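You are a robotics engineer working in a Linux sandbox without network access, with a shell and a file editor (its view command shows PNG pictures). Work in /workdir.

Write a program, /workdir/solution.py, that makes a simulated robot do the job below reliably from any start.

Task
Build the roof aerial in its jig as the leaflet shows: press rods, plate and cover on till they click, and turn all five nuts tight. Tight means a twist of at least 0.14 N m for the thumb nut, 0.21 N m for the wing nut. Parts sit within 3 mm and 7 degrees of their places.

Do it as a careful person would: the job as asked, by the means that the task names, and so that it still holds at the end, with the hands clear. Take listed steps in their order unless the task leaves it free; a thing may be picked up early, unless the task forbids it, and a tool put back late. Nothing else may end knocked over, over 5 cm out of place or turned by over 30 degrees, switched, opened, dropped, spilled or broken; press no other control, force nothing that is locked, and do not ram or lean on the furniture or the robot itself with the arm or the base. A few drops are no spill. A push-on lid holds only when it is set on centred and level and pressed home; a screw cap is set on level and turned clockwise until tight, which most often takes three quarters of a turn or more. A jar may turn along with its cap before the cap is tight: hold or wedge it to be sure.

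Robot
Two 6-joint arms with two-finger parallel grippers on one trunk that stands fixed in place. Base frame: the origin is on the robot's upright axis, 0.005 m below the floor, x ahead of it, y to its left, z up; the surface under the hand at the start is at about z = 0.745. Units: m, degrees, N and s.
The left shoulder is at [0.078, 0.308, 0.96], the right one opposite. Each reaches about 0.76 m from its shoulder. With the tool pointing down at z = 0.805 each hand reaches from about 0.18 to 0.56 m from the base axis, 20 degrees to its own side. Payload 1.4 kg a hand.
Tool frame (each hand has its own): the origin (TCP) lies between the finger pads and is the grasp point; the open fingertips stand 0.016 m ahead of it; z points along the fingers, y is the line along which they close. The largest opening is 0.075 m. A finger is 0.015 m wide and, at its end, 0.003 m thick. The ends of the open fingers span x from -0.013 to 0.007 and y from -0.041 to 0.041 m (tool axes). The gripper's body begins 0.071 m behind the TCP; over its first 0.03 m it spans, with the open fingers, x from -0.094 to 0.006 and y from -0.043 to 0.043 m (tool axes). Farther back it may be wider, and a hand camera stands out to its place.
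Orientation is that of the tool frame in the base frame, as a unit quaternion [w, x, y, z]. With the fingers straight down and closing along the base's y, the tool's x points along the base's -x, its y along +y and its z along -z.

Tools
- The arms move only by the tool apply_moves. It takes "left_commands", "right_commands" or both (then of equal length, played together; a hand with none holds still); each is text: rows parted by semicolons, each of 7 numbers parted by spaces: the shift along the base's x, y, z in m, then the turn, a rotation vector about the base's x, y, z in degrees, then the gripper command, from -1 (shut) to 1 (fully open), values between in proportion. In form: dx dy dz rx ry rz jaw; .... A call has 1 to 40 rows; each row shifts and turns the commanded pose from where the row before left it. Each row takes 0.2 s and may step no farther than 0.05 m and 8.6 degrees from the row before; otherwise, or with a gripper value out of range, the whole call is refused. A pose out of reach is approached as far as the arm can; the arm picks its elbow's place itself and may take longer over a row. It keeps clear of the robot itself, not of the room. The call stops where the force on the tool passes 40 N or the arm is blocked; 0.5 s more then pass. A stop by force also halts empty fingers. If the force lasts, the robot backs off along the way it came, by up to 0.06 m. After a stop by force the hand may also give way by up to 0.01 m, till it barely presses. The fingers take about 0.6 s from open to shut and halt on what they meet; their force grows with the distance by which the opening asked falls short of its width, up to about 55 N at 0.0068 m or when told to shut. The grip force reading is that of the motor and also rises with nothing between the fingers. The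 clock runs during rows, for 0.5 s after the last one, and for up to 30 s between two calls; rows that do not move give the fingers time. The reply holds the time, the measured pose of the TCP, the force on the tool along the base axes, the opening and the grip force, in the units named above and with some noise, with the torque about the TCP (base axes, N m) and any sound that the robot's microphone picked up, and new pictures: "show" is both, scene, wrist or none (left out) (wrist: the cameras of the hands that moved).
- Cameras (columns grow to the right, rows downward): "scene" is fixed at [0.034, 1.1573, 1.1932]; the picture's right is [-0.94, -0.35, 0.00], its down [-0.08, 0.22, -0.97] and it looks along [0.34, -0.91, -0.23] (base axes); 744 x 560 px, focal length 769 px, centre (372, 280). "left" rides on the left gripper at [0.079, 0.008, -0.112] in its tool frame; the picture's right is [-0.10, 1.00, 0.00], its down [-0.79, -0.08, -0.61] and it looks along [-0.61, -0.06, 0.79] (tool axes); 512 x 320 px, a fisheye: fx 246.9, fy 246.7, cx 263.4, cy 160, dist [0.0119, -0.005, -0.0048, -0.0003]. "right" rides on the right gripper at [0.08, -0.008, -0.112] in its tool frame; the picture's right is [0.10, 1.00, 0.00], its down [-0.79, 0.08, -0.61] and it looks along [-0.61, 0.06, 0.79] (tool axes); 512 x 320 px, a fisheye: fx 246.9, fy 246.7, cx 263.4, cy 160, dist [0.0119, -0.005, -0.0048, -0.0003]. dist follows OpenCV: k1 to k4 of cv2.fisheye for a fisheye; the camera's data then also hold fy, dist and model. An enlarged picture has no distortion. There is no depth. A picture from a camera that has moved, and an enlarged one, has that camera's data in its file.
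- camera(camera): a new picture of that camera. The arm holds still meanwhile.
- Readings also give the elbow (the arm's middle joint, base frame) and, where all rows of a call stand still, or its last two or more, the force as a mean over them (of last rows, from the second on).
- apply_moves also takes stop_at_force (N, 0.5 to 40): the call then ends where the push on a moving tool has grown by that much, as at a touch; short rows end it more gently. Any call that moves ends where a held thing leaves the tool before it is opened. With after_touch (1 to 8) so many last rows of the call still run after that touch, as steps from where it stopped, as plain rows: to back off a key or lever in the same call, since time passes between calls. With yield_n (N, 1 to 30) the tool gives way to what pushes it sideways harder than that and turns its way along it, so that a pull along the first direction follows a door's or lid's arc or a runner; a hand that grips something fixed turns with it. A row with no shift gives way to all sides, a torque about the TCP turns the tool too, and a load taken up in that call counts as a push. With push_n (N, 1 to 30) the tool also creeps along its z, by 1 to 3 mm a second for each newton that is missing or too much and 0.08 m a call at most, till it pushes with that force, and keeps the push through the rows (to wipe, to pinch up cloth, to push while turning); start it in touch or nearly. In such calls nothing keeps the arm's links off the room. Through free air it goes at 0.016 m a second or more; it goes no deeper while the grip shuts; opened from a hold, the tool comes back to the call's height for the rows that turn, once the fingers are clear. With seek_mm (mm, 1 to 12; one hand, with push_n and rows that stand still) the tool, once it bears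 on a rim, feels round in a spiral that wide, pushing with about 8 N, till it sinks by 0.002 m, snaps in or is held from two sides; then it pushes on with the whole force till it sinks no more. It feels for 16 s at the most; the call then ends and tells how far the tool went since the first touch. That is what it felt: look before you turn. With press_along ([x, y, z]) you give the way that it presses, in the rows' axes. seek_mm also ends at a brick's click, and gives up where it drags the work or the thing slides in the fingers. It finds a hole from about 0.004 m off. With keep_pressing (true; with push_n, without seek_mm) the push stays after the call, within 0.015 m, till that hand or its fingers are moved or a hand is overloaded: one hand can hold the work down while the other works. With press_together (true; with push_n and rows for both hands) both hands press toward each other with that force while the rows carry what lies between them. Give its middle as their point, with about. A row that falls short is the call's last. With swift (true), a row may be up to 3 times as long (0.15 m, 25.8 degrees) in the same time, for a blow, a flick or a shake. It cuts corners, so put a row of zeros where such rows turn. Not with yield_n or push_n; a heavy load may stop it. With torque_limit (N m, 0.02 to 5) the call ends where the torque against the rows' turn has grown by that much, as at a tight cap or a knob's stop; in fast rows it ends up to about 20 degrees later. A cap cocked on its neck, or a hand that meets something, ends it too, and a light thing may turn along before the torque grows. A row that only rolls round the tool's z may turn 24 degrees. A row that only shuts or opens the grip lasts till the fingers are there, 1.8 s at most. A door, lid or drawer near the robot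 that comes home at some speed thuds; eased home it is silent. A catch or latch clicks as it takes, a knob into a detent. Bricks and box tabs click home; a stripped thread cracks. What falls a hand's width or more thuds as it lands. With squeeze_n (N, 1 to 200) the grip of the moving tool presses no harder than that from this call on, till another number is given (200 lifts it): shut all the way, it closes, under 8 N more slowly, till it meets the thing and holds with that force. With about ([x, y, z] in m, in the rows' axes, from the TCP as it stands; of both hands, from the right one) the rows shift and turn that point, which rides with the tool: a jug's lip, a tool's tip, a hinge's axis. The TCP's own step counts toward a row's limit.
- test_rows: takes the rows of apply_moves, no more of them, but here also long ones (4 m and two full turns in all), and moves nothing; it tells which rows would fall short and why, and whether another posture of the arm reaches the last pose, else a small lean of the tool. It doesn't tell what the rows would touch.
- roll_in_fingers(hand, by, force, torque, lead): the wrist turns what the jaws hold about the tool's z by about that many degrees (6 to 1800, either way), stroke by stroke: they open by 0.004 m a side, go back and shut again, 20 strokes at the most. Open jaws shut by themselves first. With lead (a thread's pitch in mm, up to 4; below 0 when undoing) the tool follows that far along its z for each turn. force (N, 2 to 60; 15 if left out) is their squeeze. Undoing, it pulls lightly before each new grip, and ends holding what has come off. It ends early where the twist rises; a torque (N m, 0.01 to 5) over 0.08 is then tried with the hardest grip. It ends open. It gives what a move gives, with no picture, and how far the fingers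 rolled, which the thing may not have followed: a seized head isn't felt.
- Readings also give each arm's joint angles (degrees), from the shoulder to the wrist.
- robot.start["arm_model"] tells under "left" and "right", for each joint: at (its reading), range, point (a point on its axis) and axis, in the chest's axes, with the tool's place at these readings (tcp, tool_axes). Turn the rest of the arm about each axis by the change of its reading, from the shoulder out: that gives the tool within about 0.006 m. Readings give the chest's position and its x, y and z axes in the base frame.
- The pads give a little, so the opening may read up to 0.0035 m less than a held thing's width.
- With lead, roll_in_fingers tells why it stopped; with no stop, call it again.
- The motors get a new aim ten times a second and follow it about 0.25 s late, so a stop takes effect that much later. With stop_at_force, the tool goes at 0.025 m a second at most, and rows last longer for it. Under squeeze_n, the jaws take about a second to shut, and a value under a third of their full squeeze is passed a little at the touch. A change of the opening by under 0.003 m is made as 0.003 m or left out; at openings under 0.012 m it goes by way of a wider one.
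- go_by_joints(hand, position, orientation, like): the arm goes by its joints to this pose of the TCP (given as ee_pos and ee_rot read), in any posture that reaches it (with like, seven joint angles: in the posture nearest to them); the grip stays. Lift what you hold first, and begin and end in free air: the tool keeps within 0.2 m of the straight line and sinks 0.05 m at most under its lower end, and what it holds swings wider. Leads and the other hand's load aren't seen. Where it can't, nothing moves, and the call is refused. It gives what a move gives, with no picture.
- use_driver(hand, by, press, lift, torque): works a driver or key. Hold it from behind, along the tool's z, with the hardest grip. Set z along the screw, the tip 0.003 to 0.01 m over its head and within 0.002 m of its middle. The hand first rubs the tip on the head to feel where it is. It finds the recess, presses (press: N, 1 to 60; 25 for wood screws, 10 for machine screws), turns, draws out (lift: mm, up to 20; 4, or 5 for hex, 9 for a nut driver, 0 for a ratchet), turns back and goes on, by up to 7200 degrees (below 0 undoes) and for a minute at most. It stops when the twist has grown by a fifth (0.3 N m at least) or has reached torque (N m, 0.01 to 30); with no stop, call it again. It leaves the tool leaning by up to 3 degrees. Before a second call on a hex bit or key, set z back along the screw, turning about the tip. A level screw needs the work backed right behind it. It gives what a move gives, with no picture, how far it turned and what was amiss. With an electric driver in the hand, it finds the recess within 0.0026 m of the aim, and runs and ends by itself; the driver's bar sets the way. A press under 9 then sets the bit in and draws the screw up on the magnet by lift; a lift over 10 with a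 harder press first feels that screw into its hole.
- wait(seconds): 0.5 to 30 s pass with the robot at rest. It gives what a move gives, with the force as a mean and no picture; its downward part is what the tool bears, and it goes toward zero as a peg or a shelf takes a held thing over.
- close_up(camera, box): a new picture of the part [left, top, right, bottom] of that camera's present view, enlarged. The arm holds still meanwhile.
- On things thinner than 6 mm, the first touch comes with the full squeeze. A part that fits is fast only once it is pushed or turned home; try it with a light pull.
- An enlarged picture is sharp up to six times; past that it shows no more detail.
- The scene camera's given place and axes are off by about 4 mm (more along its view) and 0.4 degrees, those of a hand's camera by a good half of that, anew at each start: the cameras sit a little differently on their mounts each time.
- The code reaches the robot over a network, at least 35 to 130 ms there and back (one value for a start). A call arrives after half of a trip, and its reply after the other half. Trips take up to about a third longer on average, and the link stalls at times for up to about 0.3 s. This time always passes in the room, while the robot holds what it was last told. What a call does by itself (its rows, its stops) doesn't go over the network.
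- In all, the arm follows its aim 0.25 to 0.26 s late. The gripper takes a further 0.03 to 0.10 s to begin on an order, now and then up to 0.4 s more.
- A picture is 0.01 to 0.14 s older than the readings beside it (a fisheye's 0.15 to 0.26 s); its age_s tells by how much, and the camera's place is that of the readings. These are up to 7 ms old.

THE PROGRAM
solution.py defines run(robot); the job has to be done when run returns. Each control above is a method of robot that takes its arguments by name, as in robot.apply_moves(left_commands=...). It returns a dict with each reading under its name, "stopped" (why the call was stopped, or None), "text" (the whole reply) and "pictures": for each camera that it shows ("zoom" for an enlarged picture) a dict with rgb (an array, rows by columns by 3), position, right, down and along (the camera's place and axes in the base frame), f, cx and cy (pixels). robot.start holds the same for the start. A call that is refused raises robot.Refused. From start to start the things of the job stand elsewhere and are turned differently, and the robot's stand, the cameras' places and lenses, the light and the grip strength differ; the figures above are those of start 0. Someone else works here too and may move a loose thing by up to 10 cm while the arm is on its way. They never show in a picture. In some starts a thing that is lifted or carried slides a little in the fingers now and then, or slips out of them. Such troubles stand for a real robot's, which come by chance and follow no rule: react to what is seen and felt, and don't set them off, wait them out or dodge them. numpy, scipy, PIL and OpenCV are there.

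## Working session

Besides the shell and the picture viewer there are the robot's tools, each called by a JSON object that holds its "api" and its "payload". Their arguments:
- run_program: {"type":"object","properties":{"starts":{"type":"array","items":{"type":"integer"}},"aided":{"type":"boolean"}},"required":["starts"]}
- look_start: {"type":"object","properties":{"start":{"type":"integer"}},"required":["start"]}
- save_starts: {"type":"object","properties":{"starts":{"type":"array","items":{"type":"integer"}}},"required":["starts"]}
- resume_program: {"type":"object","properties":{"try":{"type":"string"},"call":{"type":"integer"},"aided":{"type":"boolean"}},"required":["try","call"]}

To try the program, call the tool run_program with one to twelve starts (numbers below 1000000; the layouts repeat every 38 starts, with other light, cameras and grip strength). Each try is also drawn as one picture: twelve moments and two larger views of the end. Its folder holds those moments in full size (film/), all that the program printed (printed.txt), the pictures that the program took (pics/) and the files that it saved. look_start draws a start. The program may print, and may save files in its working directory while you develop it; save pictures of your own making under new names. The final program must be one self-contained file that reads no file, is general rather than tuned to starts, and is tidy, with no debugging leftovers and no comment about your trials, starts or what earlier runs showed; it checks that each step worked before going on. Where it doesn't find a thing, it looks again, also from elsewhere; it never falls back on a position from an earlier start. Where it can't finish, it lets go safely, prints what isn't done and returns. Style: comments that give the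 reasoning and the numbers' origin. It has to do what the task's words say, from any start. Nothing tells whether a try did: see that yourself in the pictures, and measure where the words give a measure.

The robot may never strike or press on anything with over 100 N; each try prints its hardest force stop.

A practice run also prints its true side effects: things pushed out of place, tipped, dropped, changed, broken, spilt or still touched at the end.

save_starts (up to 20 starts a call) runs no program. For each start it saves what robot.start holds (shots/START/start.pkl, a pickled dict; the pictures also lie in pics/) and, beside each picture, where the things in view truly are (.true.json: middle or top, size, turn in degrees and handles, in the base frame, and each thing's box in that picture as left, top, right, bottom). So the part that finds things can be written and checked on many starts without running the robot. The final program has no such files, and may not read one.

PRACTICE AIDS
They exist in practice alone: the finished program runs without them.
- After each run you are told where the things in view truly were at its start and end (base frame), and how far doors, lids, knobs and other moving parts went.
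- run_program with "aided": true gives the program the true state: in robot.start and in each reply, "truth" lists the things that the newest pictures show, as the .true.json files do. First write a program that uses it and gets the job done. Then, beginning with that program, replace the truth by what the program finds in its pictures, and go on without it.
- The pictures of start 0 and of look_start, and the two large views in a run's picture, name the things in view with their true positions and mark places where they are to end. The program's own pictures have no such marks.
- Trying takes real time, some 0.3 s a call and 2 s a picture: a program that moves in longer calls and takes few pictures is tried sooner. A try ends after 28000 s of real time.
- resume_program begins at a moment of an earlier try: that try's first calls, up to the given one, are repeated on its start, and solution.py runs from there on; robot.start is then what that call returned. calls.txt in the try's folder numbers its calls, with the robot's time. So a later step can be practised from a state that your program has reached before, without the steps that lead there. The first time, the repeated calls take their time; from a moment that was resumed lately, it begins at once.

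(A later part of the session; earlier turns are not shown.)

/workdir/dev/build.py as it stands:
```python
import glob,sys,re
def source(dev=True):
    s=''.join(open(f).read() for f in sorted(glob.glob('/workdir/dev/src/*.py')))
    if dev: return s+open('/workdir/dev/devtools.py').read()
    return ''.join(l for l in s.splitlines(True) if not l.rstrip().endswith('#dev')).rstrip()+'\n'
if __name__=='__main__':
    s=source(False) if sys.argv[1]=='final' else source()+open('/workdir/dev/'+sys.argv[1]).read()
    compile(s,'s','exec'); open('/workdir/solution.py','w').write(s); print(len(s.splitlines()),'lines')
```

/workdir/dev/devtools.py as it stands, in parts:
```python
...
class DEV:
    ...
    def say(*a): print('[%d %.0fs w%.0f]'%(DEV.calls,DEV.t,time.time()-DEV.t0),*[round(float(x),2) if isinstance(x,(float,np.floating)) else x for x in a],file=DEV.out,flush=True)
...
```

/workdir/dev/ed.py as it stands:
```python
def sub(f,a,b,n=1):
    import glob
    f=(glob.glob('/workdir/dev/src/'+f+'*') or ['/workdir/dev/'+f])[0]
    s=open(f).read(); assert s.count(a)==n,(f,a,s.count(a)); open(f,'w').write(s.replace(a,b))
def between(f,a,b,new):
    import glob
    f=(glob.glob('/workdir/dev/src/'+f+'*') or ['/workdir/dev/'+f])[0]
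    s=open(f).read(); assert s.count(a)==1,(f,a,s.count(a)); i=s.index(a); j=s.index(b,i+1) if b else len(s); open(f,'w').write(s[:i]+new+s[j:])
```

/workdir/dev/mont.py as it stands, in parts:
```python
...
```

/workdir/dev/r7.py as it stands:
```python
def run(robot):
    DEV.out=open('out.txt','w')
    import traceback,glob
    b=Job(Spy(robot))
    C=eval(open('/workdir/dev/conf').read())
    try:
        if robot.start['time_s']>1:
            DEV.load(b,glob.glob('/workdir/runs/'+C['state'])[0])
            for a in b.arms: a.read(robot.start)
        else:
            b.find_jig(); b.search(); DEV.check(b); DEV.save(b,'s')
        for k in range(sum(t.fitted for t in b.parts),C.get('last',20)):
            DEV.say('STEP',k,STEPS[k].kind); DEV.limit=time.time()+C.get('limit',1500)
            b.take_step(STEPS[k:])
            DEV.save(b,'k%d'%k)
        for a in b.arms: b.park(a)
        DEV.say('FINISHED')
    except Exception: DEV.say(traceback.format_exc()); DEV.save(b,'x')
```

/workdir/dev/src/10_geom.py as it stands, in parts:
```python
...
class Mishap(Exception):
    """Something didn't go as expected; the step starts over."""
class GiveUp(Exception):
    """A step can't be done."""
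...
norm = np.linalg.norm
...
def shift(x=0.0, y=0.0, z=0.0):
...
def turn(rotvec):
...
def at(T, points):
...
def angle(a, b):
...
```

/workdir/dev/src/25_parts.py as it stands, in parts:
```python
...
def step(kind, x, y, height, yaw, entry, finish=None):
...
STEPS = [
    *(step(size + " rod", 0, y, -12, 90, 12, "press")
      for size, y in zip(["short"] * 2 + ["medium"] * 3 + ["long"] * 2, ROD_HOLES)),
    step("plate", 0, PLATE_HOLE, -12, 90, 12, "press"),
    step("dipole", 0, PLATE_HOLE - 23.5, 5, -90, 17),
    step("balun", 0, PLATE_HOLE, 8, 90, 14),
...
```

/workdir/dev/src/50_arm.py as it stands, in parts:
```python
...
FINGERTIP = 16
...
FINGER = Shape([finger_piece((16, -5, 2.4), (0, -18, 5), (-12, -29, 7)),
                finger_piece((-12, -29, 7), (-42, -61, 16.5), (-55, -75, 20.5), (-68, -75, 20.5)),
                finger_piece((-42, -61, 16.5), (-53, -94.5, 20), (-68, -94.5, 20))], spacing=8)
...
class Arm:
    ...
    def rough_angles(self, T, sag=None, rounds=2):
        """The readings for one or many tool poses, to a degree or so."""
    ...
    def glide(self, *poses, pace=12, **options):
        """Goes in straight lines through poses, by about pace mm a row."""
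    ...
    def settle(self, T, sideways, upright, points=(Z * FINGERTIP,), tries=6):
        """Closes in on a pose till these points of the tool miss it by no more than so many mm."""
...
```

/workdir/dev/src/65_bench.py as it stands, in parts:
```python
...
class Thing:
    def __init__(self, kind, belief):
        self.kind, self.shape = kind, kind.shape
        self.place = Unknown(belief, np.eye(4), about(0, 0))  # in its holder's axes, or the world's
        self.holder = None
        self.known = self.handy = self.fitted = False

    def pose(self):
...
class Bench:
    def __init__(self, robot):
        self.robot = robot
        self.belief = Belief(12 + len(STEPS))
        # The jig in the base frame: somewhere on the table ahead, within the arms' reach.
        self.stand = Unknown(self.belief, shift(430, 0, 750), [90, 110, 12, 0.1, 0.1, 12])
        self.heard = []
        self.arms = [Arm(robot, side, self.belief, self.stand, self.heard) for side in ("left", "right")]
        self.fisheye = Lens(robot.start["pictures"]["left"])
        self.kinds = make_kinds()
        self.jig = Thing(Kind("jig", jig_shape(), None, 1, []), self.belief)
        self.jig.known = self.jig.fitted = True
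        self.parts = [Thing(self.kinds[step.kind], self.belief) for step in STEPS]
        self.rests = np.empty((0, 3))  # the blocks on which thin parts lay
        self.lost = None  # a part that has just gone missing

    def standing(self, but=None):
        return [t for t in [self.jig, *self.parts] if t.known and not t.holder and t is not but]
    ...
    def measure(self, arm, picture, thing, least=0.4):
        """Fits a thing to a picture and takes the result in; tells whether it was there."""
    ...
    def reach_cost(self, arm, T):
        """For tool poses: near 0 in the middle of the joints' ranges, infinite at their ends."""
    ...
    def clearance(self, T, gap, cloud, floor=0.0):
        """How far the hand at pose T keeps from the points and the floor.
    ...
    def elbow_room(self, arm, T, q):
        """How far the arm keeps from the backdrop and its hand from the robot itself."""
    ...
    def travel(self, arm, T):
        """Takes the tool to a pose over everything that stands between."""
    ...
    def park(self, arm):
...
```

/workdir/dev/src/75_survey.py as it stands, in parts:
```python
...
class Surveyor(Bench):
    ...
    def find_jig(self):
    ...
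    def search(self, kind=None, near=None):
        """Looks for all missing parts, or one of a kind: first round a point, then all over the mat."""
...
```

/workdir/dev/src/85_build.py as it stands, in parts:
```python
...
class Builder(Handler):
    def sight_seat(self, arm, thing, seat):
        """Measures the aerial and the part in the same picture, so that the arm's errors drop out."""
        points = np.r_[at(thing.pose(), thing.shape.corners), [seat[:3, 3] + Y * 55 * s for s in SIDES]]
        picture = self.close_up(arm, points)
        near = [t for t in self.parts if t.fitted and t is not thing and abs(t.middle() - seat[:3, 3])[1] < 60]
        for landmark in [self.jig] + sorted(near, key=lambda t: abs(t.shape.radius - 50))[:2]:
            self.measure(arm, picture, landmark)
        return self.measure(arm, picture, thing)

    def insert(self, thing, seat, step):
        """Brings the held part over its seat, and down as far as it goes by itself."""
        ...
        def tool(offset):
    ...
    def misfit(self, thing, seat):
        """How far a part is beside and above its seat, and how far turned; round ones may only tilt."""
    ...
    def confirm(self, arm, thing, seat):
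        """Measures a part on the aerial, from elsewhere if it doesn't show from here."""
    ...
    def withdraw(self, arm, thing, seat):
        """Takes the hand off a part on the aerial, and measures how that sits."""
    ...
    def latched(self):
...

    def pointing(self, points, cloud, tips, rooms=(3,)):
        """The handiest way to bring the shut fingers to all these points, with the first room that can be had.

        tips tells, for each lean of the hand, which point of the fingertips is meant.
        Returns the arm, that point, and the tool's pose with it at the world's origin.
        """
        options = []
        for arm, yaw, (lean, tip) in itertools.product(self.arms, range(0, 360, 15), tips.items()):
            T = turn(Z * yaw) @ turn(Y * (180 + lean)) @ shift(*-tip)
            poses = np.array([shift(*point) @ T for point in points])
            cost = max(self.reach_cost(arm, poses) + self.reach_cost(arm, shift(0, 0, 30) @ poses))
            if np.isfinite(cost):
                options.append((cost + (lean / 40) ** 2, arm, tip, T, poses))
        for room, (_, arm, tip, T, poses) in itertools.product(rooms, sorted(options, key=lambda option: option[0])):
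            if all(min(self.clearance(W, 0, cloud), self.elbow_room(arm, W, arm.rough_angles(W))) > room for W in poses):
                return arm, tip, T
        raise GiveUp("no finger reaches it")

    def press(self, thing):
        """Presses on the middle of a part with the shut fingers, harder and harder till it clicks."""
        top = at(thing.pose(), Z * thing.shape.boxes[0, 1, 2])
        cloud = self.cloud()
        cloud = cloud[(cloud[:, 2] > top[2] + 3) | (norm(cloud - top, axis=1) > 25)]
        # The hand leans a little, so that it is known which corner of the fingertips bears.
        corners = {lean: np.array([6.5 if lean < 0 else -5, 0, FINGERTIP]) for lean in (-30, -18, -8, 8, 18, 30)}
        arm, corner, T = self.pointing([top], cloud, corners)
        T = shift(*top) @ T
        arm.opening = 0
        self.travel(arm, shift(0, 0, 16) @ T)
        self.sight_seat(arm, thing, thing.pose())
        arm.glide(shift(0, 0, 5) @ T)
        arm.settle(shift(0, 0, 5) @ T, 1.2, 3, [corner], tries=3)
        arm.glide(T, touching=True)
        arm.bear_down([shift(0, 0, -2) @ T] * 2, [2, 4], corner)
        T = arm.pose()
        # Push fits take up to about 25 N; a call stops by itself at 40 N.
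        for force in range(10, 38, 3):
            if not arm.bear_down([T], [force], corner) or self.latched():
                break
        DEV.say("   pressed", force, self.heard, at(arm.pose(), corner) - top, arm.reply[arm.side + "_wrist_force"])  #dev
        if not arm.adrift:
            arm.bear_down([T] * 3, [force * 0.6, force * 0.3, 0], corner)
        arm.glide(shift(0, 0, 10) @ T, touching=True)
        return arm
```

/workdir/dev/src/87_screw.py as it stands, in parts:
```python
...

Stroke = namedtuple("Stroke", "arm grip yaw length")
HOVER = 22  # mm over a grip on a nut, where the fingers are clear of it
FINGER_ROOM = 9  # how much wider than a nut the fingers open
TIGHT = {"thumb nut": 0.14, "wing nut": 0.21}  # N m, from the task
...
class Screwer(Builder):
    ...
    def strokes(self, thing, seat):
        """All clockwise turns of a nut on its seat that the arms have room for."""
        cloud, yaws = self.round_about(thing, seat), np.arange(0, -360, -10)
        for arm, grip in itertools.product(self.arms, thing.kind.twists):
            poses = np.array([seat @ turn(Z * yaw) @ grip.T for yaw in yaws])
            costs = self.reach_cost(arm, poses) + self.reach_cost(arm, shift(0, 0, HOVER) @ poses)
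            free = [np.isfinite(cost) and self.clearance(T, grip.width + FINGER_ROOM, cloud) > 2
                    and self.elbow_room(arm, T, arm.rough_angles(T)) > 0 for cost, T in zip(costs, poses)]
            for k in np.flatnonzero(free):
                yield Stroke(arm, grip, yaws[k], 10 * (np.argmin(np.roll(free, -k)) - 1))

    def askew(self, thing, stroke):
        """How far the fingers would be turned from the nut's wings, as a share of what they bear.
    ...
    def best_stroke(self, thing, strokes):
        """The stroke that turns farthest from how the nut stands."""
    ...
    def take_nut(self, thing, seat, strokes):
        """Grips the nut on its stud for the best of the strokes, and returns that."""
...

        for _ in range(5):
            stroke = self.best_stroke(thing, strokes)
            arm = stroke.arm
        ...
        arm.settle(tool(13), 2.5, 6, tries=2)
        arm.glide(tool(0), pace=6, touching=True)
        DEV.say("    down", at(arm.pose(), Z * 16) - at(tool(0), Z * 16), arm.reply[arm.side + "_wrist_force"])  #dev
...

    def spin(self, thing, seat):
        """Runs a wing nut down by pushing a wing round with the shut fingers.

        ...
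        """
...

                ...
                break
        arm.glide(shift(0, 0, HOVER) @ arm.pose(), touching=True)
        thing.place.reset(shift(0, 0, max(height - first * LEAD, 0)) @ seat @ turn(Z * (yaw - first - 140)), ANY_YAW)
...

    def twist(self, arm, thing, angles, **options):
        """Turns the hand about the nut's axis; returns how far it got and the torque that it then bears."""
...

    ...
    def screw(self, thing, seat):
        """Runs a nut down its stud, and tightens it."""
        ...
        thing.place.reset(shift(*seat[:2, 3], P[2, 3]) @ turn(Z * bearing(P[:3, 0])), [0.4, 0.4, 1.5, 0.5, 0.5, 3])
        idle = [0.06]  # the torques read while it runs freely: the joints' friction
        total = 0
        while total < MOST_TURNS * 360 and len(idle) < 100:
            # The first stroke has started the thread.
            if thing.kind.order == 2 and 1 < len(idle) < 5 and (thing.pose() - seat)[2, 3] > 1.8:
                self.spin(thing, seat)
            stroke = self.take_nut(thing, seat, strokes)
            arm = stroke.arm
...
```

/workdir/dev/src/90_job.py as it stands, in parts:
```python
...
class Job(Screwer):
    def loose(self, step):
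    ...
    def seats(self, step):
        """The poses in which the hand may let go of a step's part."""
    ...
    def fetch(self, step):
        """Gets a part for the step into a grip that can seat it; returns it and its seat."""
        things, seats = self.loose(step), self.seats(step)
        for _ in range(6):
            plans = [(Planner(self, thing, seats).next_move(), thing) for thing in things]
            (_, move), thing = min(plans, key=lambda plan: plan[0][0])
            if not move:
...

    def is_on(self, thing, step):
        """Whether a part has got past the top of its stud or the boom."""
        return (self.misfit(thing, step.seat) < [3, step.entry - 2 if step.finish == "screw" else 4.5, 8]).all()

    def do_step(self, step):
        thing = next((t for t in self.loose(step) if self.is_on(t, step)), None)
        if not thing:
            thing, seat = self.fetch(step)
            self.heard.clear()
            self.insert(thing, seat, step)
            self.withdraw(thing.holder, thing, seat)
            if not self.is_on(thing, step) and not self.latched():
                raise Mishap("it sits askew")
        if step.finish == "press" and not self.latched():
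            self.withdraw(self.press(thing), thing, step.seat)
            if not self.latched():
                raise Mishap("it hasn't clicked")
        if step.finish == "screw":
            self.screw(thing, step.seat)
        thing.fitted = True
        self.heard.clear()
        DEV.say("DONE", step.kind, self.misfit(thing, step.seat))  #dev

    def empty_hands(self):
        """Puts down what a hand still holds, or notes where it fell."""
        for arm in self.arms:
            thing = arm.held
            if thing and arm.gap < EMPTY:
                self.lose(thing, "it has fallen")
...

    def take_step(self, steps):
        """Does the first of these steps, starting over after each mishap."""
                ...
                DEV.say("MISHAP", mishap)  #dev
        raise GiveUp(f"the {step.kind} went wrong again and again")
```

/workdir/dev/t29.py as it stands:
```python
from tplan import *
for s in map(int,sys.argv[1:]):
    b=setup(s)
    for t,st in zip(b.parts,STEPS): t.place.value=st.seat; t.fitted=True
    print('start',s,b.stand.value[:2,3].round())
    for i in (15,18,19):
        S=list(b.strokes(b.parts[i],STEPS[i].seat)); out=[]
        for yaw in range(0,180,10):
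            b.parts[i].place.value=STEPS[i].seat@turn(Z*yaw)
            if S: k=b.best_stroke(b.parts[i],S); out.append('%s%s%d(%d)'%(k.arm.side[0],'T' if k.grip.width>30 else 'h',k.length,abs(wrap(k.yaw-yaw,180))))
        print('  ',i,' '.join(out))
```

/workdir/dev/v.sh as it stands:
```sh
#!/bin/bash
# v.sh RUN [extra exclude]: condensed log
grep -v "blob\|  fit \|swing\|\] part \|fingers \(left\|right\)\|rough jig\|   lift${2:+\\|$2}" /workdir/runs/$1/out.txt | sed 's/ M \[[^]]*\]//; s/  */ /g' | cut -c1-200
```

```bash
cd /workdir/dev; ./v.sh 038_start3 "settle" | tail -n 75
```

```text
[158 203s w297] end [ 0.1 -0.9 6.8 -0.1 0.6 0.6]
[158 203s w298] stroke right -160 200 32.6 5.0
[160 205s w300] nut [-0.1 -0.4 6. 0.2 0. 15.5]
[161 207s w301] down [-1.6 -0.4 -1. ] [0.1, -0.2, -0.5]
[163 211s w319] twist 200.0 199.68 [ 0.9 0.5 -1. ] [2.1, 1.1, 1.9] Mz 0.06 31.7
[167 216s w326] spin [ -0.1 -0.4 5.7 0.1 -0.2 175.6]
[167 216s w326] right [-0.3 -1. -0.1] [ 0. 0.1 -1. ]
[169 220s w334] spun 0.0 [-6.7 12.8 -0.5] [-1.5, -4.2, -0.5]
[172 222s w340] end [ -0.3 -0.5 6.1 -0.8 -0.7 175.6]
[172 222s w340] stroke right 0 180 32.6 5.0
[174 224s w342] nut [ -0.2 -0.5 6.1 -0.1 0. 175. ]
[175 226s w344] down [-0.6 0.4 -0.3] [0.8, 0.0, 1.0]
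[177 229s w360] twist 180.0 179.66 [ 0.2 1.1 -0.8] [0.5, -0.5, 3.1] Mz 0.01 31.5
[181 235s w368] spin [-0.3 -0.5 5.8 -0. -0.1 -4.8]
[181 235s w368] right [-0.3 -1. -0.1] [ 0. 0.1 -1. ]
[183 238s w375] spun 0.0 [-3. 10.4 1.3] [2.6, 3.7, 0.2]
[186 240s w382] end [-0.3 -1.8 4. -0.4 0.2 -8.7]
[186 240s w382] stroke right 0 180 32.6 5.0
[188 242s w384] nut [-0.3 -1.2 4.7 -0.1 0.3 -8.6]
[190 245s w385] down [-0.1 -0.4 -0.1] [0.2, -0.1, -0.1]
[192 249s w404] twist 180.0 179.83 [ 0.8 0.6 -0.4] [1.6, -1.3, 3.2] Mz 0.08 31.7
[196 254s w411] spin [ -0.4 -1.2 4.9 0.2 0.1 171.6]
[196 254s w411] right [-0.3 -1. -0.1] [ 0. 0.1 -1. ]
[198 258s w420] spun 0.0 [-6.7 11.6 0. ] [-2.5, -5.2, 0.2]
[201 260s w427] end [ -0.4 -0.8 4.9 -0.7 -0.7 169. ]
[201 260s w427] stroke right -30 240 13.4 5.0
[203 262s w430] nut [ -0.4 -0.5 4.7 -0.7 -0.3 168.1]
[204 265s w431] down [-0.5 -0.7 -0.1] [2.2, 1.4, 0.2]
[206 269s w451] twist 240.0 239.8 [ 0.1 1.3 -0.5] [1.5, 0.5, 2.0] Mz 0.11 13.0
[208 271s w455] stroke right -60 210 13.4 5.0
[210 276s w459] nut [ -0.4 -0.5 4.2 0.5 -0.2 -71.6]
[211 277s w460] down [-0.2 -0.9 -0.7] [0.7, 0.6, 0.1]
[213 281s w477] twist 210.0 209.84 [ 0.1 0.2 -1. ] [3.0, 1.2, 1.8] Mz 0.05 12.5
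[215 284s w481] stroke right -90 180 13.4 5.0
[217 288s w485] nut [-0.3 -0.5 3.6 -0.1 -0.7 79.5]
[218 290s w486] down [0.1 0.5 0. ] [2.2, 1.6, -0.5]
[220 293s w504] twist 180.0 179.31 [ 0. -0.1 -0.4] [2.0, 1.4, 2.8] Mz 0.05 12.5
[222 296s w507] stroke right -90 180 13.4 5.0
[224 300s w511] nut [ -0.3 -0.5 3.2 0.9 -0.2 -99.3]
[225 302s w512] down [-0.8 -0.5 -0.3] [2.0, 0.7, -1.5]
[227 305s w529] twist 180.0 179.46 [-0.2 1. -0.5] [1.2, 0.3, 1.7] Mz 0.05 12.5
[229 307s w534] stroke right -90 180 13.4 5.0
[231 312s w538] nut [-0.3 -0.5 2.1 -0.1 -0.8 82.3]
[232 314s w539] down [-0.3 0.5 -0.1] [-0.3, 0.4, -0.5]
[234 317s w557] twist 180.0 179.89 [ 0.2 1.4 -0.9] [2.4, 0.3, 1.6] Mz 0.05 12.5
[236 320s w561] stroke right -90 180 13.4 5.0
[238 324s w565] nut [ -0.3 -0.5 1.9 0.8 -0.1 -95.5]
[239 326s w566] down [-0.9 -0.1 1.7] [0.4, 0.6, -0.6]
[241 329s w584] twist 180.0 179.87 [-0.2 0.6 -0.5] [1.2, 0.1, 2.7] Mz 0.04 12.5
[243 332s w587] stroke right -260 190 13.4 5.0
[245 336s w591] nut [-0.3 -0.5 1.6 -0.1 -0.8 86.1]
[246 338s w592] down [-0.2 0.2 0.1] [2.3, 1.6, 0.0]
[248 341s w609] twist 190.0 189.84 [ 0.1 0.6 -0.8] [1.4, 1.9, 4.3] Mz -0.02 12.7
[250 344s w613] stroke right -90 180 13.4 5.0
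[252 348s w616] nut [ -0.3 -0.5 1.1 0.8 -0. -103.2]
[253 350s w618] down [-1.7 -1.6 0.2] [-1.2, -1.0, -0.9]
[255 353s w635] twist 180.0 179.43 [-0.9 0.8 -0.7] [2.0, 0.4, 3.7] Mz 0.03 12.7
[257 356s w644] stroke right -90 180 13.4 5.0
[259 360s w648] nut [-0.4 -0.4 0.8 -0. -0.8 78.4]
[260 362s w650] down [ 0.2 -0. -0.5] [1.5, 1.3, -0.1]
[262 366s w667] !! apply_moves ['stopped in row 5 (right hand): the torque grew by the amount asked; the commanded pose is now the measured one']
[262 366s w667] twist 180.0 82.9 [-0.2 -0.5 -0.6] [-3.1, -2.3, 0.6] Mz -0.24 12.2
[263 367s w672] twist 8 4.28 [1.1 1.5 0. ] [2.9, 0.5, 3.8] Mz 0.29 12.2
[264 368s w675] twist 8 3.9 [-0.1 0.3 0. ] [3.2, 0.8, 1.6] Mz 0.3 12.5
[265 368s w679] twist 8 4.03 [ 0.1 -0. -0. ] [2.5, 0.9, 2.6] Mz 0.32 12.5
[266 369s w683] twist 8 3.82 [-0.2 -0. -0. ] [2.6, 0.4, 2.8] Mz 0.3 12.5
[267 370s w686] twist 8 3.83 [-0.4 0.1 -0.1] [2.5, 0.5, 2.8] Mz 0.28 12.7
[268 371s w690] twist 8 4.55 [-0.4 0.5 0. ] [2.3, 0.2, 2.6] Mz 0.24 12.7
[269 372s w693] twist 8 4.12 [-0.4 0.3 0.1] [2.0, -0.1, 2.8] Mz 0.3 13.0
[270 373s w697] twist 8 3.65 [-0.7 -0. 0.1] [2.5, -0.5, 2.5] Mz 0.36 13.0
[271 374s w700] twist 8 3.22 [-0.3 -0. -0. ] [2.5, -0.6, 1.9] Mz 0.39 13.0
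[272 375s w703] twist 8 3.16 [-0.3 -0.1 0.1] [2.3, -0.2, 1.3] Mz 0.42 13.0
[275 377s w707] tight [ -0.2 0.8 0.1 0.4 -0.5 -18.9]
[275 377s w707] DONE wing nut [0.8 0.1 0.6]
[277 382s w710] FINISHED
```

View /workdir/runs/038_start10/film.png

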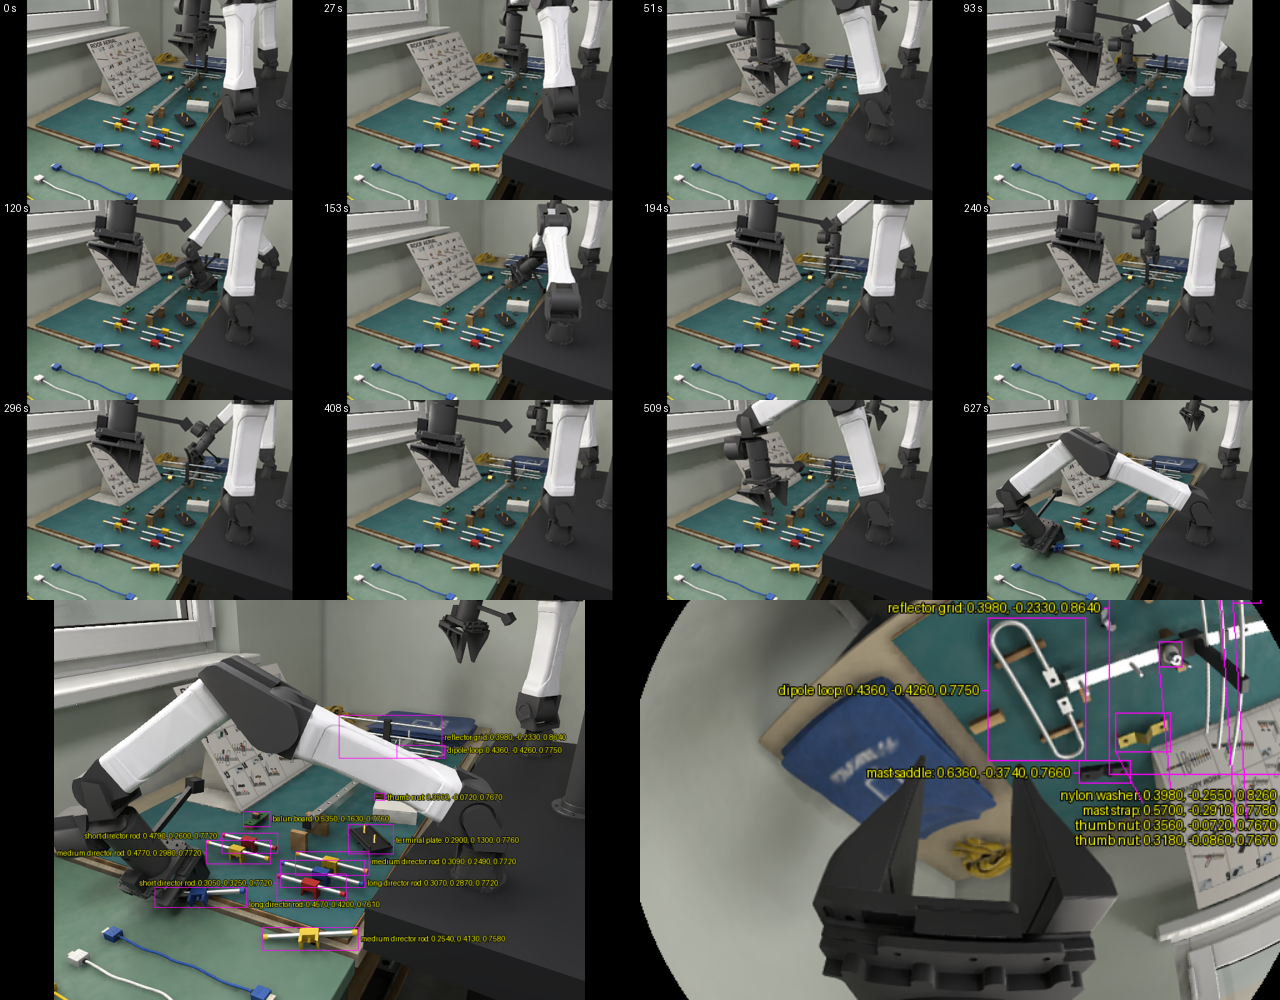

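```bash
cd /workdir/dev; grep -n "^\[23[0-8] " ../runs/038_start10/out.txt | cut -c1-220; sed -n 230,238p ../runs/038_start10/calls.txt | cut -c1-900; ls ../runs/038_start10/pics | sed -n 1,400p | tr '\n' ' ' | cut -c1-1500; echo; ls ../runs/038_start3/pics | tr '\n' ' ' | cut -c600-1800
```

```text
242:[230 314s w449]     down [ 0.3 -0.6  0.1] [0.6, 0.1, -0.2]
243:[232 316s w460]     twist 80.0 79.56 [-0.6 -0.1 -1.3] [-0.8, 0.5, 2.8] Mz 0.06 12.8
244:[234 319s w463] swing right 3 22
245:[235 322s w477]   !! apply_moves ['heard: thud', 'stopped in row 9 (right hand): the held thing left the tool; the commanded pose is now the measured one']
246:[236 323s w480] swing right 1 22
247:[238 324s w482]   fit 113 r jig  sc 0.23 len 91 d [-0.7  0.4 -0. ] [ 0. -0. -0.] sur None
248:[238 324s w482]   fit 114 r washer  sc 0.18 len 73 d [ 0.2  0.9 -0.2] [-0.  0.  0.] sur None
249:[238 324s w482]   fit 115 r reflector  sc 0.16 len 412 d [-0.2 -0.   0.4] [-0.4 -0.7 -0. ] sur None
250:[238 324s w482]   fit 116 r wing nut  sc 0.35 len 181 d [-1.1 -2.7  0.1] [-0.  -0.  -5.8] sur None
251:[238 324s w482]      spin [  -0.3   -0.3    5.1   -0.8    0.1 -145.9]
252:[238 324s w482]      right [-0.3  1.   0.1] [-0.   0.1 -1. ]
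230 313.9 s apply_moves
231 314.9 s apply_moves
232 316.5 s apply_moves
233 317.4 s apply_moves
234 318.8 s apply_moves
235 321.8 s apply_moves
236 322.6 s go_by_joints
237 324.5 s apply_moves
238 324.6 s close_up
000_left.json 000_left.png 000_right.json 000_right.png 000_scene.json 000_scene.png 006_left.json 006_left.png 007_zoom.json 007_zoom.png 008_zoom.json 008_zoom.png 009_zoom.json 009_zoom.png 013_right.json 013_right.png 014_zoom.json 014_zoom.png 015_zoom.json 015_zoom.png 016_zoom.json 016_zoom.png 020_zoom.json 020_zoom.png 021_left.json 021_left.png 022_zoom.json 022_zoom.png 023_zoom.json 023_zoom.png 024_zoom.json 024_zoom.png 025_zoom.json 025_zoom.png 027_zoom.json 027_zoom.png 028_zoom.json 028_zoom.png 029_zoom.json 029_zoom.png 032_zoom.json 032_zoom.png 033_left.json 033_left.png 034_zoom.json 034_zoom.png 036_zoom.json 036_zoom.png 037_left.json 037_left.png 038_zoom.json 038_zoom.png 041_zoom.json 041_zoom.png 042_left.json 042_left.png 043_zoom.json 043_zoom.png 044_zoom.json 044_zoom.png 045_zoom.json 045_zoom.png 048_zoom.json 048_zoom.png 049_left.json 049_left.png 050_zoom.json 050_zoom.png 051_zoom.json 051_zoom.png 052_zoom.json 052_zoom.png 053_zoom.json 053_zoom.png 054_zoom.json 054_zoom.png 057_zoom.json 057_zoom.png 058_left.json 058_left.png 059_zoom.json 059_zoom.png 063_zoom.json 063_zoom.png 064_right.json 064_right.png 065_zoom.json 065_zoom.png 066_zoom.json 066_zoom.png 067_zoom.json 067_zoom.png 068_zoom.json 068_zoom.png 071_zoom.json 071_zoom.png 072_right.json 072_right.png 073_zoom.json 073_zoom.png 075_zoom.json 075_zoom.png 076_right.json 076_right.png 077_zoom.json 077_zoom.png 080_zoom.json 080_zoom.png 081_right.json 081_right.png 0

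 036_left.json 036_left.png 037_zoom.json 037_zoom.png 038_zoom.json 038_zoom.png 039_zoom.json 039_zoom.png 042_zoom.json 042_zoom.png 043_left.json 043_left.png 044_zoom.json 044_zoom.png 045_zoom.json 045_zoom.png 046_zoom.json 046_zoom.png 048_zoom.json 048_zoom.png 050_zoom.json 050_zoom.png 051_left.json 051_left.png 052_zoom.json 052_zoom.png 053_zoom.json 053_zoom.png 055_zoom.json 055_zoom.png 056_zoom.json 056_zoom.png 057_zoom.json 057_zoom.png 058_zoom.json 058_zoom.png 061_zoom.json 061_zoom.png 062_left.json 062_left.png 066_zoom.json 066_zoom.png 067_right.json 067_right.png 068_zoom.json 068_zoom.png 069_zoom.json 069_zoom.png 070_zoom.json 070_zoom.png 071_zoom.json 071_zoom.png 072_zoom.json 072_zoom.png 075_zoom.json 075_zoom.png 076_right.json 076_right.png 077_zoom.json 077_zoom.png 078_zoom.json 078_zoom.png 079_zoom.json 079_zoom.png 082_zoom.json 082_zoom.png 083_right.json 083_right.png 084_zoom.json 084_zoom.png 087_zoom.json 087_zoom.png 088_right.json 088_right.png 089_zoom.json 089_zoom.png 090_zoom.json 090_zoom.png 091_zoom.json 091_zoom.png 094_zoom.json 094_zoom.png 095_right.json 095_right.png 096_zoom.json 096_zoom.png 099_zoom.json 099_zoom.png 10
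```

```bash
cd /workdir/runs; ls 038_start3/pics | grep png | awk -F_ '$1>=160 && $1<=205' | tr '\n' ' '; python ../dev/mont.py 4 0.6 038_start3/pics/{167,170,172,181,184,196,199}_zoom.png 038_start10/pics/{221,224,227,229,238}_zoom.png
```

```text
164_zoom.png 166_zoom.png 172_zoom.png 174_zoom.png 176_zoom.png 186_zoom.png 188_zoom.png 196_zoom.png 200_zoom.png 202_zoom.png 204_zoom.png Traceback (most recent call last):
  File "/workdir/runs/../dev/mont.py", line 12, in <module>
    if __name__=='__main__': mont(sys.argv[3:],int(sys.argv[1]),float(sys.argv[2]))
                             ~~~~^^^^^^^^^^^^^^^^^^^^^^^^^^^^^^^^^^^^^^^^^^^^^^^^^^
  File "/workdir/runs/../dev/mont.py", line 4, in mont
    ims=[Image.open(f).convert('RGB') for f in files]
         ~~~~~~~~~~^^^
    fp = builtins.open(filename, "rb")
FileNotFoundError: [Errno 2] No such file or directory: '038_start3/pics/167_zoom.png'
```

View /workdir/dev/m.png

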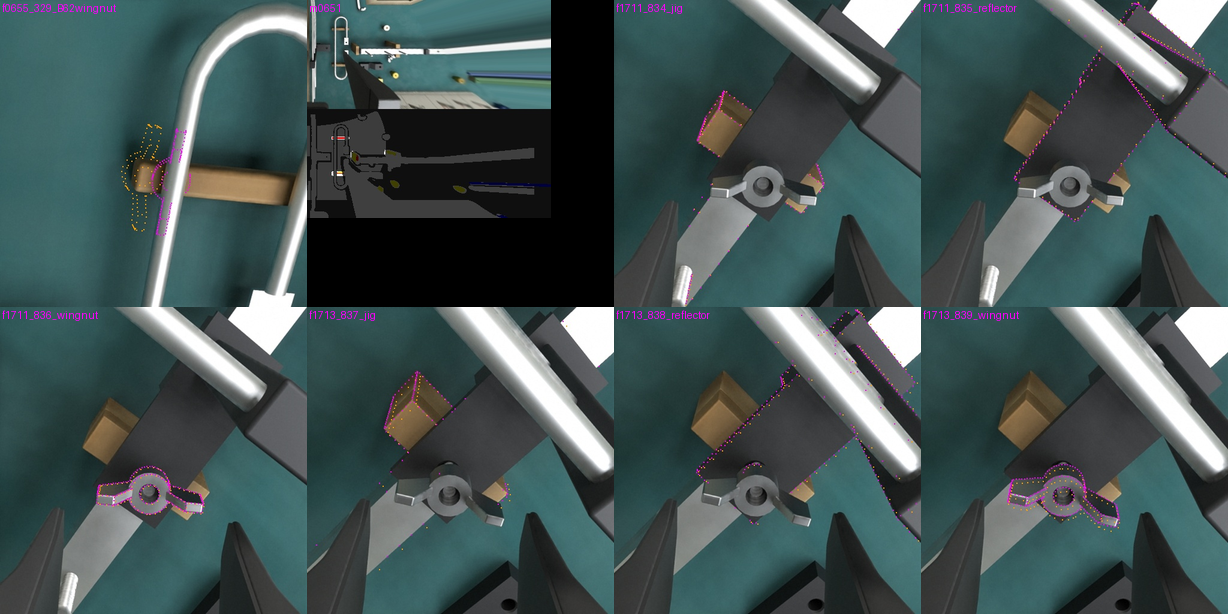

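```bash
cd /workdir/runs; python ../dev/mont.py 4 0.6 038_start3/f0167*wingnut.jpg 038_start3/pics/174_zoom.png 038_start3/f0181*wingnut.jpg 038_start3/pics/{188,202}_zoom.png 038_start10/f0221*wingnut.jpg  038_start10/f0227*wingnut.jpg 038_start10/f0229*wingnut.jpg 038_start10/f0238*wingnut.jpg 038_start10/f0211*wingnut.jpg;  ls 038_start10/pics | grep png | awk -F_ '$1>=215 && $1<=250' | tr '\n' ' '
```

```text
219_zoom.png 221_zoom.png 223_zoom.png 233_zoom.png 242_zoom.png 244_zoom.png 
```

View /workdir/dev/m.png

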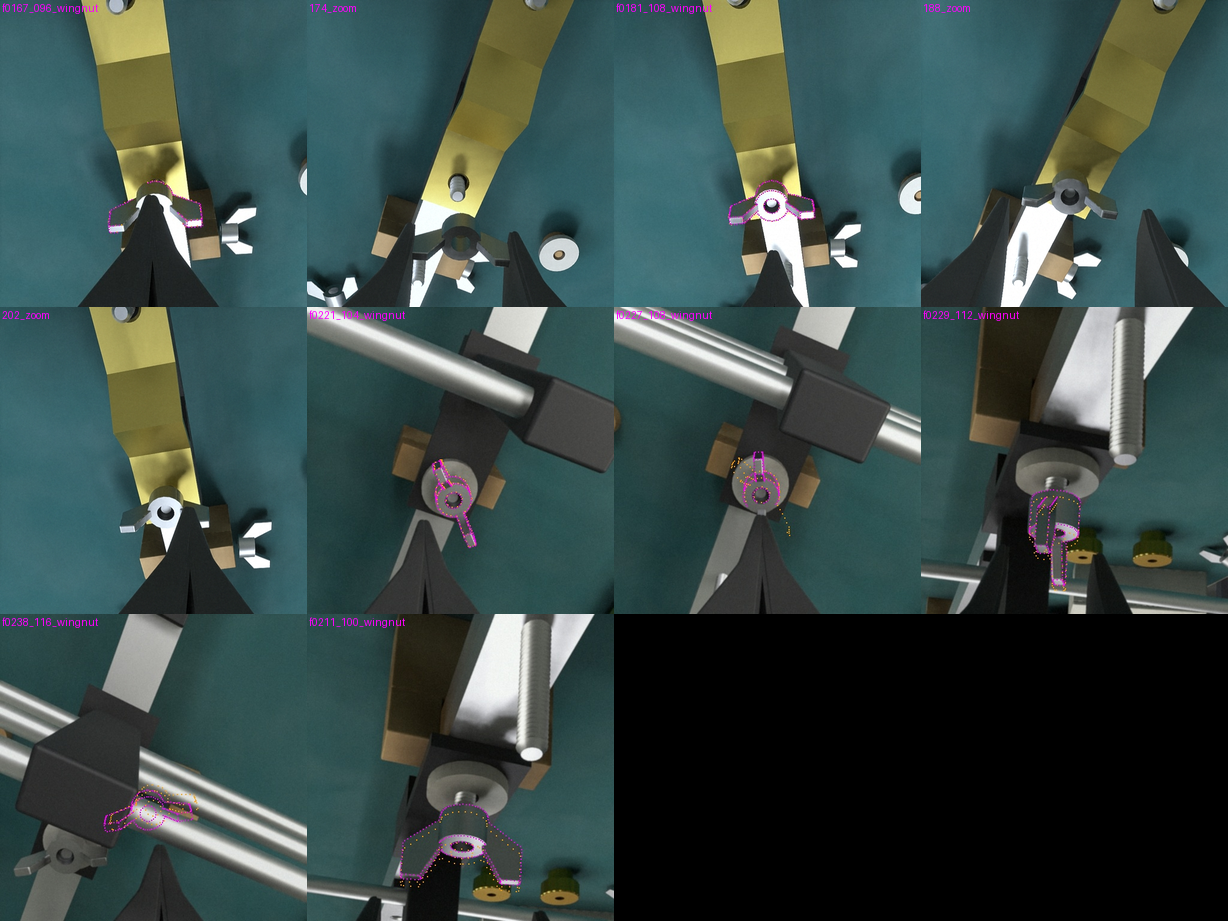

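```bash
cd /workdir/dev; cat > /tmp/e2.py <<'E'
import sys; sys.path.insert(0,'/workdir/dev')
from ed import *
between('85',"    def pointing(self","        arm.opening = 0\n",'''    def press(self, thing):
        """Presses on the middle of a part with the shut fingers, harder and harder till it clicks."""
        top = at(thing.pose(), Z * thing.shape.boxes[0, 1, 2])
        cloud, options = self.cloud(), []
        cloud = cloud[(cloud[:, 2] > top[2] + 3) | (norm(cloud - top, axis=1) > 25)]
        # The hand leans a little, so that it is known which corner of the fingertips bears.
        for arm, yaw, lean in itertools.product(self.arms, range(0, 360, 15), (-30, -18, -8, 8, 18, 30)):
            corner = np.array([6.5 if lean < 0 else -5, 0, FINGERTIP])
            T = shift(*top) @ turn(Z * yaw) @ turn(Y * (180 + lean)) @ shift(*-corner)
            options.append((self.reach_cost(arm, T) + self.reach_cost(arm, shift(0, 0, 30) @ T)
                            + (lean / 40) ** 2, arm, T, corner))
        for cost, arm, T, corner in sorted(options, key=lambda option: option[0]):
            if np.isfinite(cost) and min(self.clearance(T, 0, cloud), self.elbow_room(arm, T, arm.rough_angles(T))) > 3:
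                break
        else:
            raise GiveUp("no finger reaches the " + thing.kind.name)
''')
between('87',"    def spin(self","    def twist(","")
sub('87','''            # The first stroke has started the thread.
            if thing.kind.order == 2 and 1 < len(idle) < 5 and (thing.pose() - seat)[2, 3] > 1.8:
                self.spin(thing, seat)
''','')
sub('87','''Stroke = namedtuple("Stroke", "arm grip yaw length")
HOVER = 22  # mm over a grip on a nut, where the fingers are clear of it
''','''# A stroke begins with the nut at yaw, and depth is how far the fingers then reach below its top.
Stroke = namedtuple("Stroke", "arm grip yaw length depth")
''')
sub('87','''            costs = self.reach_cost(arm, poses) + self.reach_cost(arm, shift(0, 0, HOVER) @ poses)
''','''            depth = thing.shape.corners[:, 2].max() - at(grip.T, FINGER.corners)[:, 2].min()
            costs = self.reach_cost(arm, poses) + self.reach_cost(arm, shift(0, 0, depth + 16) @ poses)
''')
sub('87',"10 * (np.argmin(np.roll(free, -k)) - 1))","10 * (np.argmin(np.roll(free, -k)) - 1), depth)")
between('87',"        for _ in range(5):\n            stroke = self.best","        arm.glide(tool(0), pace=6",'''        for attempt in range(5):
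            stroke = self.best_stroke(thing, strokes)
            arm = stroke.arm
            DEV.say("stroke", arm.side, stroke.yaw, stroke.length, stroke.grip.width, angle(stroke.grip.T[:3, 2], -Z))  #dev
            arm.opening = stroke.grip.width + FINGER_ROOM
            self.travel(arm, tool(stroke.depth + 9))
            if not self.sight_seat(arm, thing, seat) and not attempt:
                self.confirm(arm, thing, seat)
            elif self.askew(thing, stroke) < 1.1:
                break
        DEV.rel("nut", thing, seat)  #dev
        arm.settle(tool(stroke.depth + 6), 2.5, 6, tries=2)
''')
sub('87',"arm.glide(shift(0, 0, HOVER) @ arm.pose(), touching=True)","arm.glide(shift(0, 0, stroke.depth + 13) @ arm.pose(), touching=True)")
sub('87','''        idle = [0.06]''','''        thing.threaded = True
        idle = [0.06]''')
sub('65',"        self.known = self.handy = self.fitted = False\n","        self.known = self.handy = self.threaded = self.fitted = False\n        self.presses = 0  # since it was last set on\n")
sub('65',"        self.lost = None  # a part that has just gone missing\n","        self.lost = None  # a part that has just gone missing\n        self.unseen = 0  # pictures in a row in which the aerial wasn't found\n")
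sub('85','''        for landmark in [self.jig] + sorted(near, key=lambda t: abs(t.shape.radius - 50))[:2]:
            self.measure(arm, picture, landmark)
        return''','''        landmarks = [self.jig] + sorted(near, key=lambda t: abs(t.shape.radius - 50))[:2]
        self.unseen = 0 if any([self.measure(arm, picture, t) for t in landmarks]) else self.unseen + 1
        if self.unseen > 8:
            raise GiveUp("the aerial isn't in its jig any more")
        return''')
between('90',"    def is_on(self","    def empty_hands",'''    def is_on(self, thing, step):
        """Whether a part has got past the top of its stud or the boom."""
        most = [3, step.entry - 2 if step.finish == "screw" else 4.5, 8]
        return thing.threaded or (self.misfit(thing, step.seat) < most).all()

    def do_step(self, step):
        # What two presses don't get home has caught on something, and is set on anew.
        thing = next((t for t in self.loose(step) if self.is_on(t, step) and t.presses < 2), None)
        if not thing:
            thing, seat = self.fetch(step)
            thing.presses = 0
            self.heard.clear()
            self.insert(thing, seat, step)
            self.withdraw(thing.holder, thing, seat)
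            if not self.is_on(thing, step) and not self.latched():
                raise Mishap("it sits askew")
        if step.finish == "press" and not self.latched():
            thing.presses += 1
            self.withdraw(self.press(thing), thing, step.seat)
            if not self.latched():
                raise Mishap("it hasn't clicked")
        if step.finish == "screw":
            self.screw(thing, step.seat)
        thing.fitted = True
        self.heard.clear()
        DEV.say("DONE", step.kind, self.misfit(thing, step.seat))  #dev

''')
sub('90','''        things, seats = self.loose(step), self.seats(step)
''','''        things, seats = self.loose(step), self.seats(step)
        # One that lies askew on the seat is in the way of any other.
        things = [t for t in things if (self.misfit(t, step.seat)[:2] < 20).all()] or things
''')
E
python /tmp/e2.py; sed -n 1,30p src/10_geom.py; grep -n "class GiveUp" -B3 -A8 src/*
```

```text
import copy
import functools
import itertools
import re
from collections import namedtuple

import cv2
import numpy as np
from scipy.spatial import ConvexHull, KDTree
from scipy.spatial.transform import Rotation


class Mishap(Exception):
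    """Something didn't go as expected; the step starts over."""


class GiveUp(Exception):
    """A step can't be done."""


# ----------------------------------------------------------------------------
# Poses: 4 x 4 matrices. Lengths are in mm and angles in degrees throughout;
# only the calls to the robot are in metres.
# ----------------------------------------------------------------------------

X, Y, Z = np.eye(3)
RAD = np.pi / 180
norm = np.linalg.norm


src/10_geom.py-14-    """Something didn't go as expected; the step starts over."""
src/10_geom.py-15-
src/10_geom.py-16-
src/10_geom.py:17:class GiveUp(Exception):
src/10_geom.py-18-    """A step can't be done."""
src/10_geom.py-19-
src/10_geom.py-20-
src/10_geom.py-21-# ----------------------------------------------------------------------------
src/10_geom.py-22-# Poses: 4 x 4 matrices. Lengths are in mm and angles in degrees throughout;
src/10_geom.py-23-# only the calls to the robot are in metres.
src/10_geom.py-24-# ----------------------------------------------------------------------------
src/10_geom.py-25-
```

```bash
cd /workdir/dev; cat > /tmp/e3.py <<'E'
import sys; sys.path.insert(0,'/workdir/dev')
from ed import *
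sub('90',"if self.is_on(t, step) and t.presses < 2), None)","if self.is_on(t, step) and (t.presses < 2 or self.latched())), None)")
sub('90','''        raise GiveUp(f"the {step.kind} went wrong again and again")
''','''        raise GiveUp(f"the {step.kind} went wrong again and again")

    def leave(self):
        """Puts down what the hands hold, and takes them clear."""
        for action in [self.empty_hands] * 2 + [functools.partial(self.park, arm) for arm in self.arms]:
            try:
                action()
            except (GiveUp, Mishap, self.robot.Refused) as why:
                print(f"On leaving: {why}.")


def run(robot):
    job, steps = Job(robot), list(STEPS)
    try:
        job.find_jig()
        job.search()
        while steps:
            job.take_step(steps)
            steps.pop(0)
        print("The aerial is built.")
    except (GiveUp, Mishap, robot.Refused) as why:
        print(f"Stopping: {why}. Not done:", ", ".join(step.kind for step in steps))
    job.leave()
''')
sub('r7.py',"        for a in b.arms: b.park(a)\n","        b.leave()\n")
E
python /tmp/e3.py; echo "dict(limit=1200)" > conf; python build.py r7.py; python t29.py 4; cat /tmp/all.txt | grep -A1 "START \(8\|9\|18\|19\) "
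```

```text
2513 lines
start 4 [ 364. -112.]
   15 rT30(10) rT40(10) rT50(10) rT60(10) rT70(10) rT80(10) rT80(0) rT90(0) rT90(10) rh30(10) rh40(10) rh50(10) rh60(10) rh70(10) rh80(10) rh80(0) rh80(10) rT20(10)
   18 rT210(10) rT220(10) rT220(0) rT220(10) rh160(10) rh170(10) rh180(10) rh190(10) rh200(10) rh210(10) rh220(10) rh220(0) rh220(10) rT160(10) rT160(0) rT180(10) rT190(10) rT200(10)
   19 rT240(10) rT250(10) rT250(0) rT250(10) rh190(10) rh200(10) rh210(10) rh220(10) rh230(10) rh240(10) rh250(10) rh250(0) rh250(10) rT190(10) rT200(10) rT210(10) rT220(10) rT230(10)
START 8 [ 521. -102.] 19s moves 26  []
     ba:l47/47>!(-145,-178)@0 co:r20/20>(-135,112)@2 th:l40/40>(-115,32)@4 wi:r22/22>(-85,-267)@5 wi:r28/40>(-145,-278)@7 wi:r28/40>(-65,-208)@7 wi:r18/50>(-135,82)
START 9 [444.  21.] 27s moves 28  []
     th:l20/20>(55,332)@2 th:l10/10>(-135,62)@3 co:l20/20>(-125,-118)@4 me:l20/58>(-85,442) wi:r18/18>(-120,130)@6 wi:r28/40>(-85,-228)@6 wi:r2/2>(-65,-287)@7 wi:l28/40>(-105,-218) wi:r18/50>(-65,-408)
--
START 18 [521.  14.] 45s moves 30  []
     ba:l26/26>!(-135,192)@0 th:l23/23>!(-125,402)@2 th:l30/30>!(-85,342)@3 lo:l0/50>(-126,-242) lo:r10/68>(-105,-48) wi:r20/20>!(-90,-266)@6 wi:r48/20>(-115,-208)@6 lo:l45/45>(-98,1) lo:l40/38>(-135,-18) wi:r28/40>(-135,-138)@7 wi:r28/40>(-65,-408)
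START 19 [476.   6.] 37s moves 28  []
     sh:l20/58>(-75,2) th:l0/0>(-45,432)@2 me:l0/0>(-44,28) me:l40/38>(-125,152) wi:r42/42>(-120,-220)@5 wi:r22/22>(-150,-280)@6 wi:r28/40>(-145,-158)@6 wi:r28/40>(-115,-218) wi:r28/40>(-115,-228)
```

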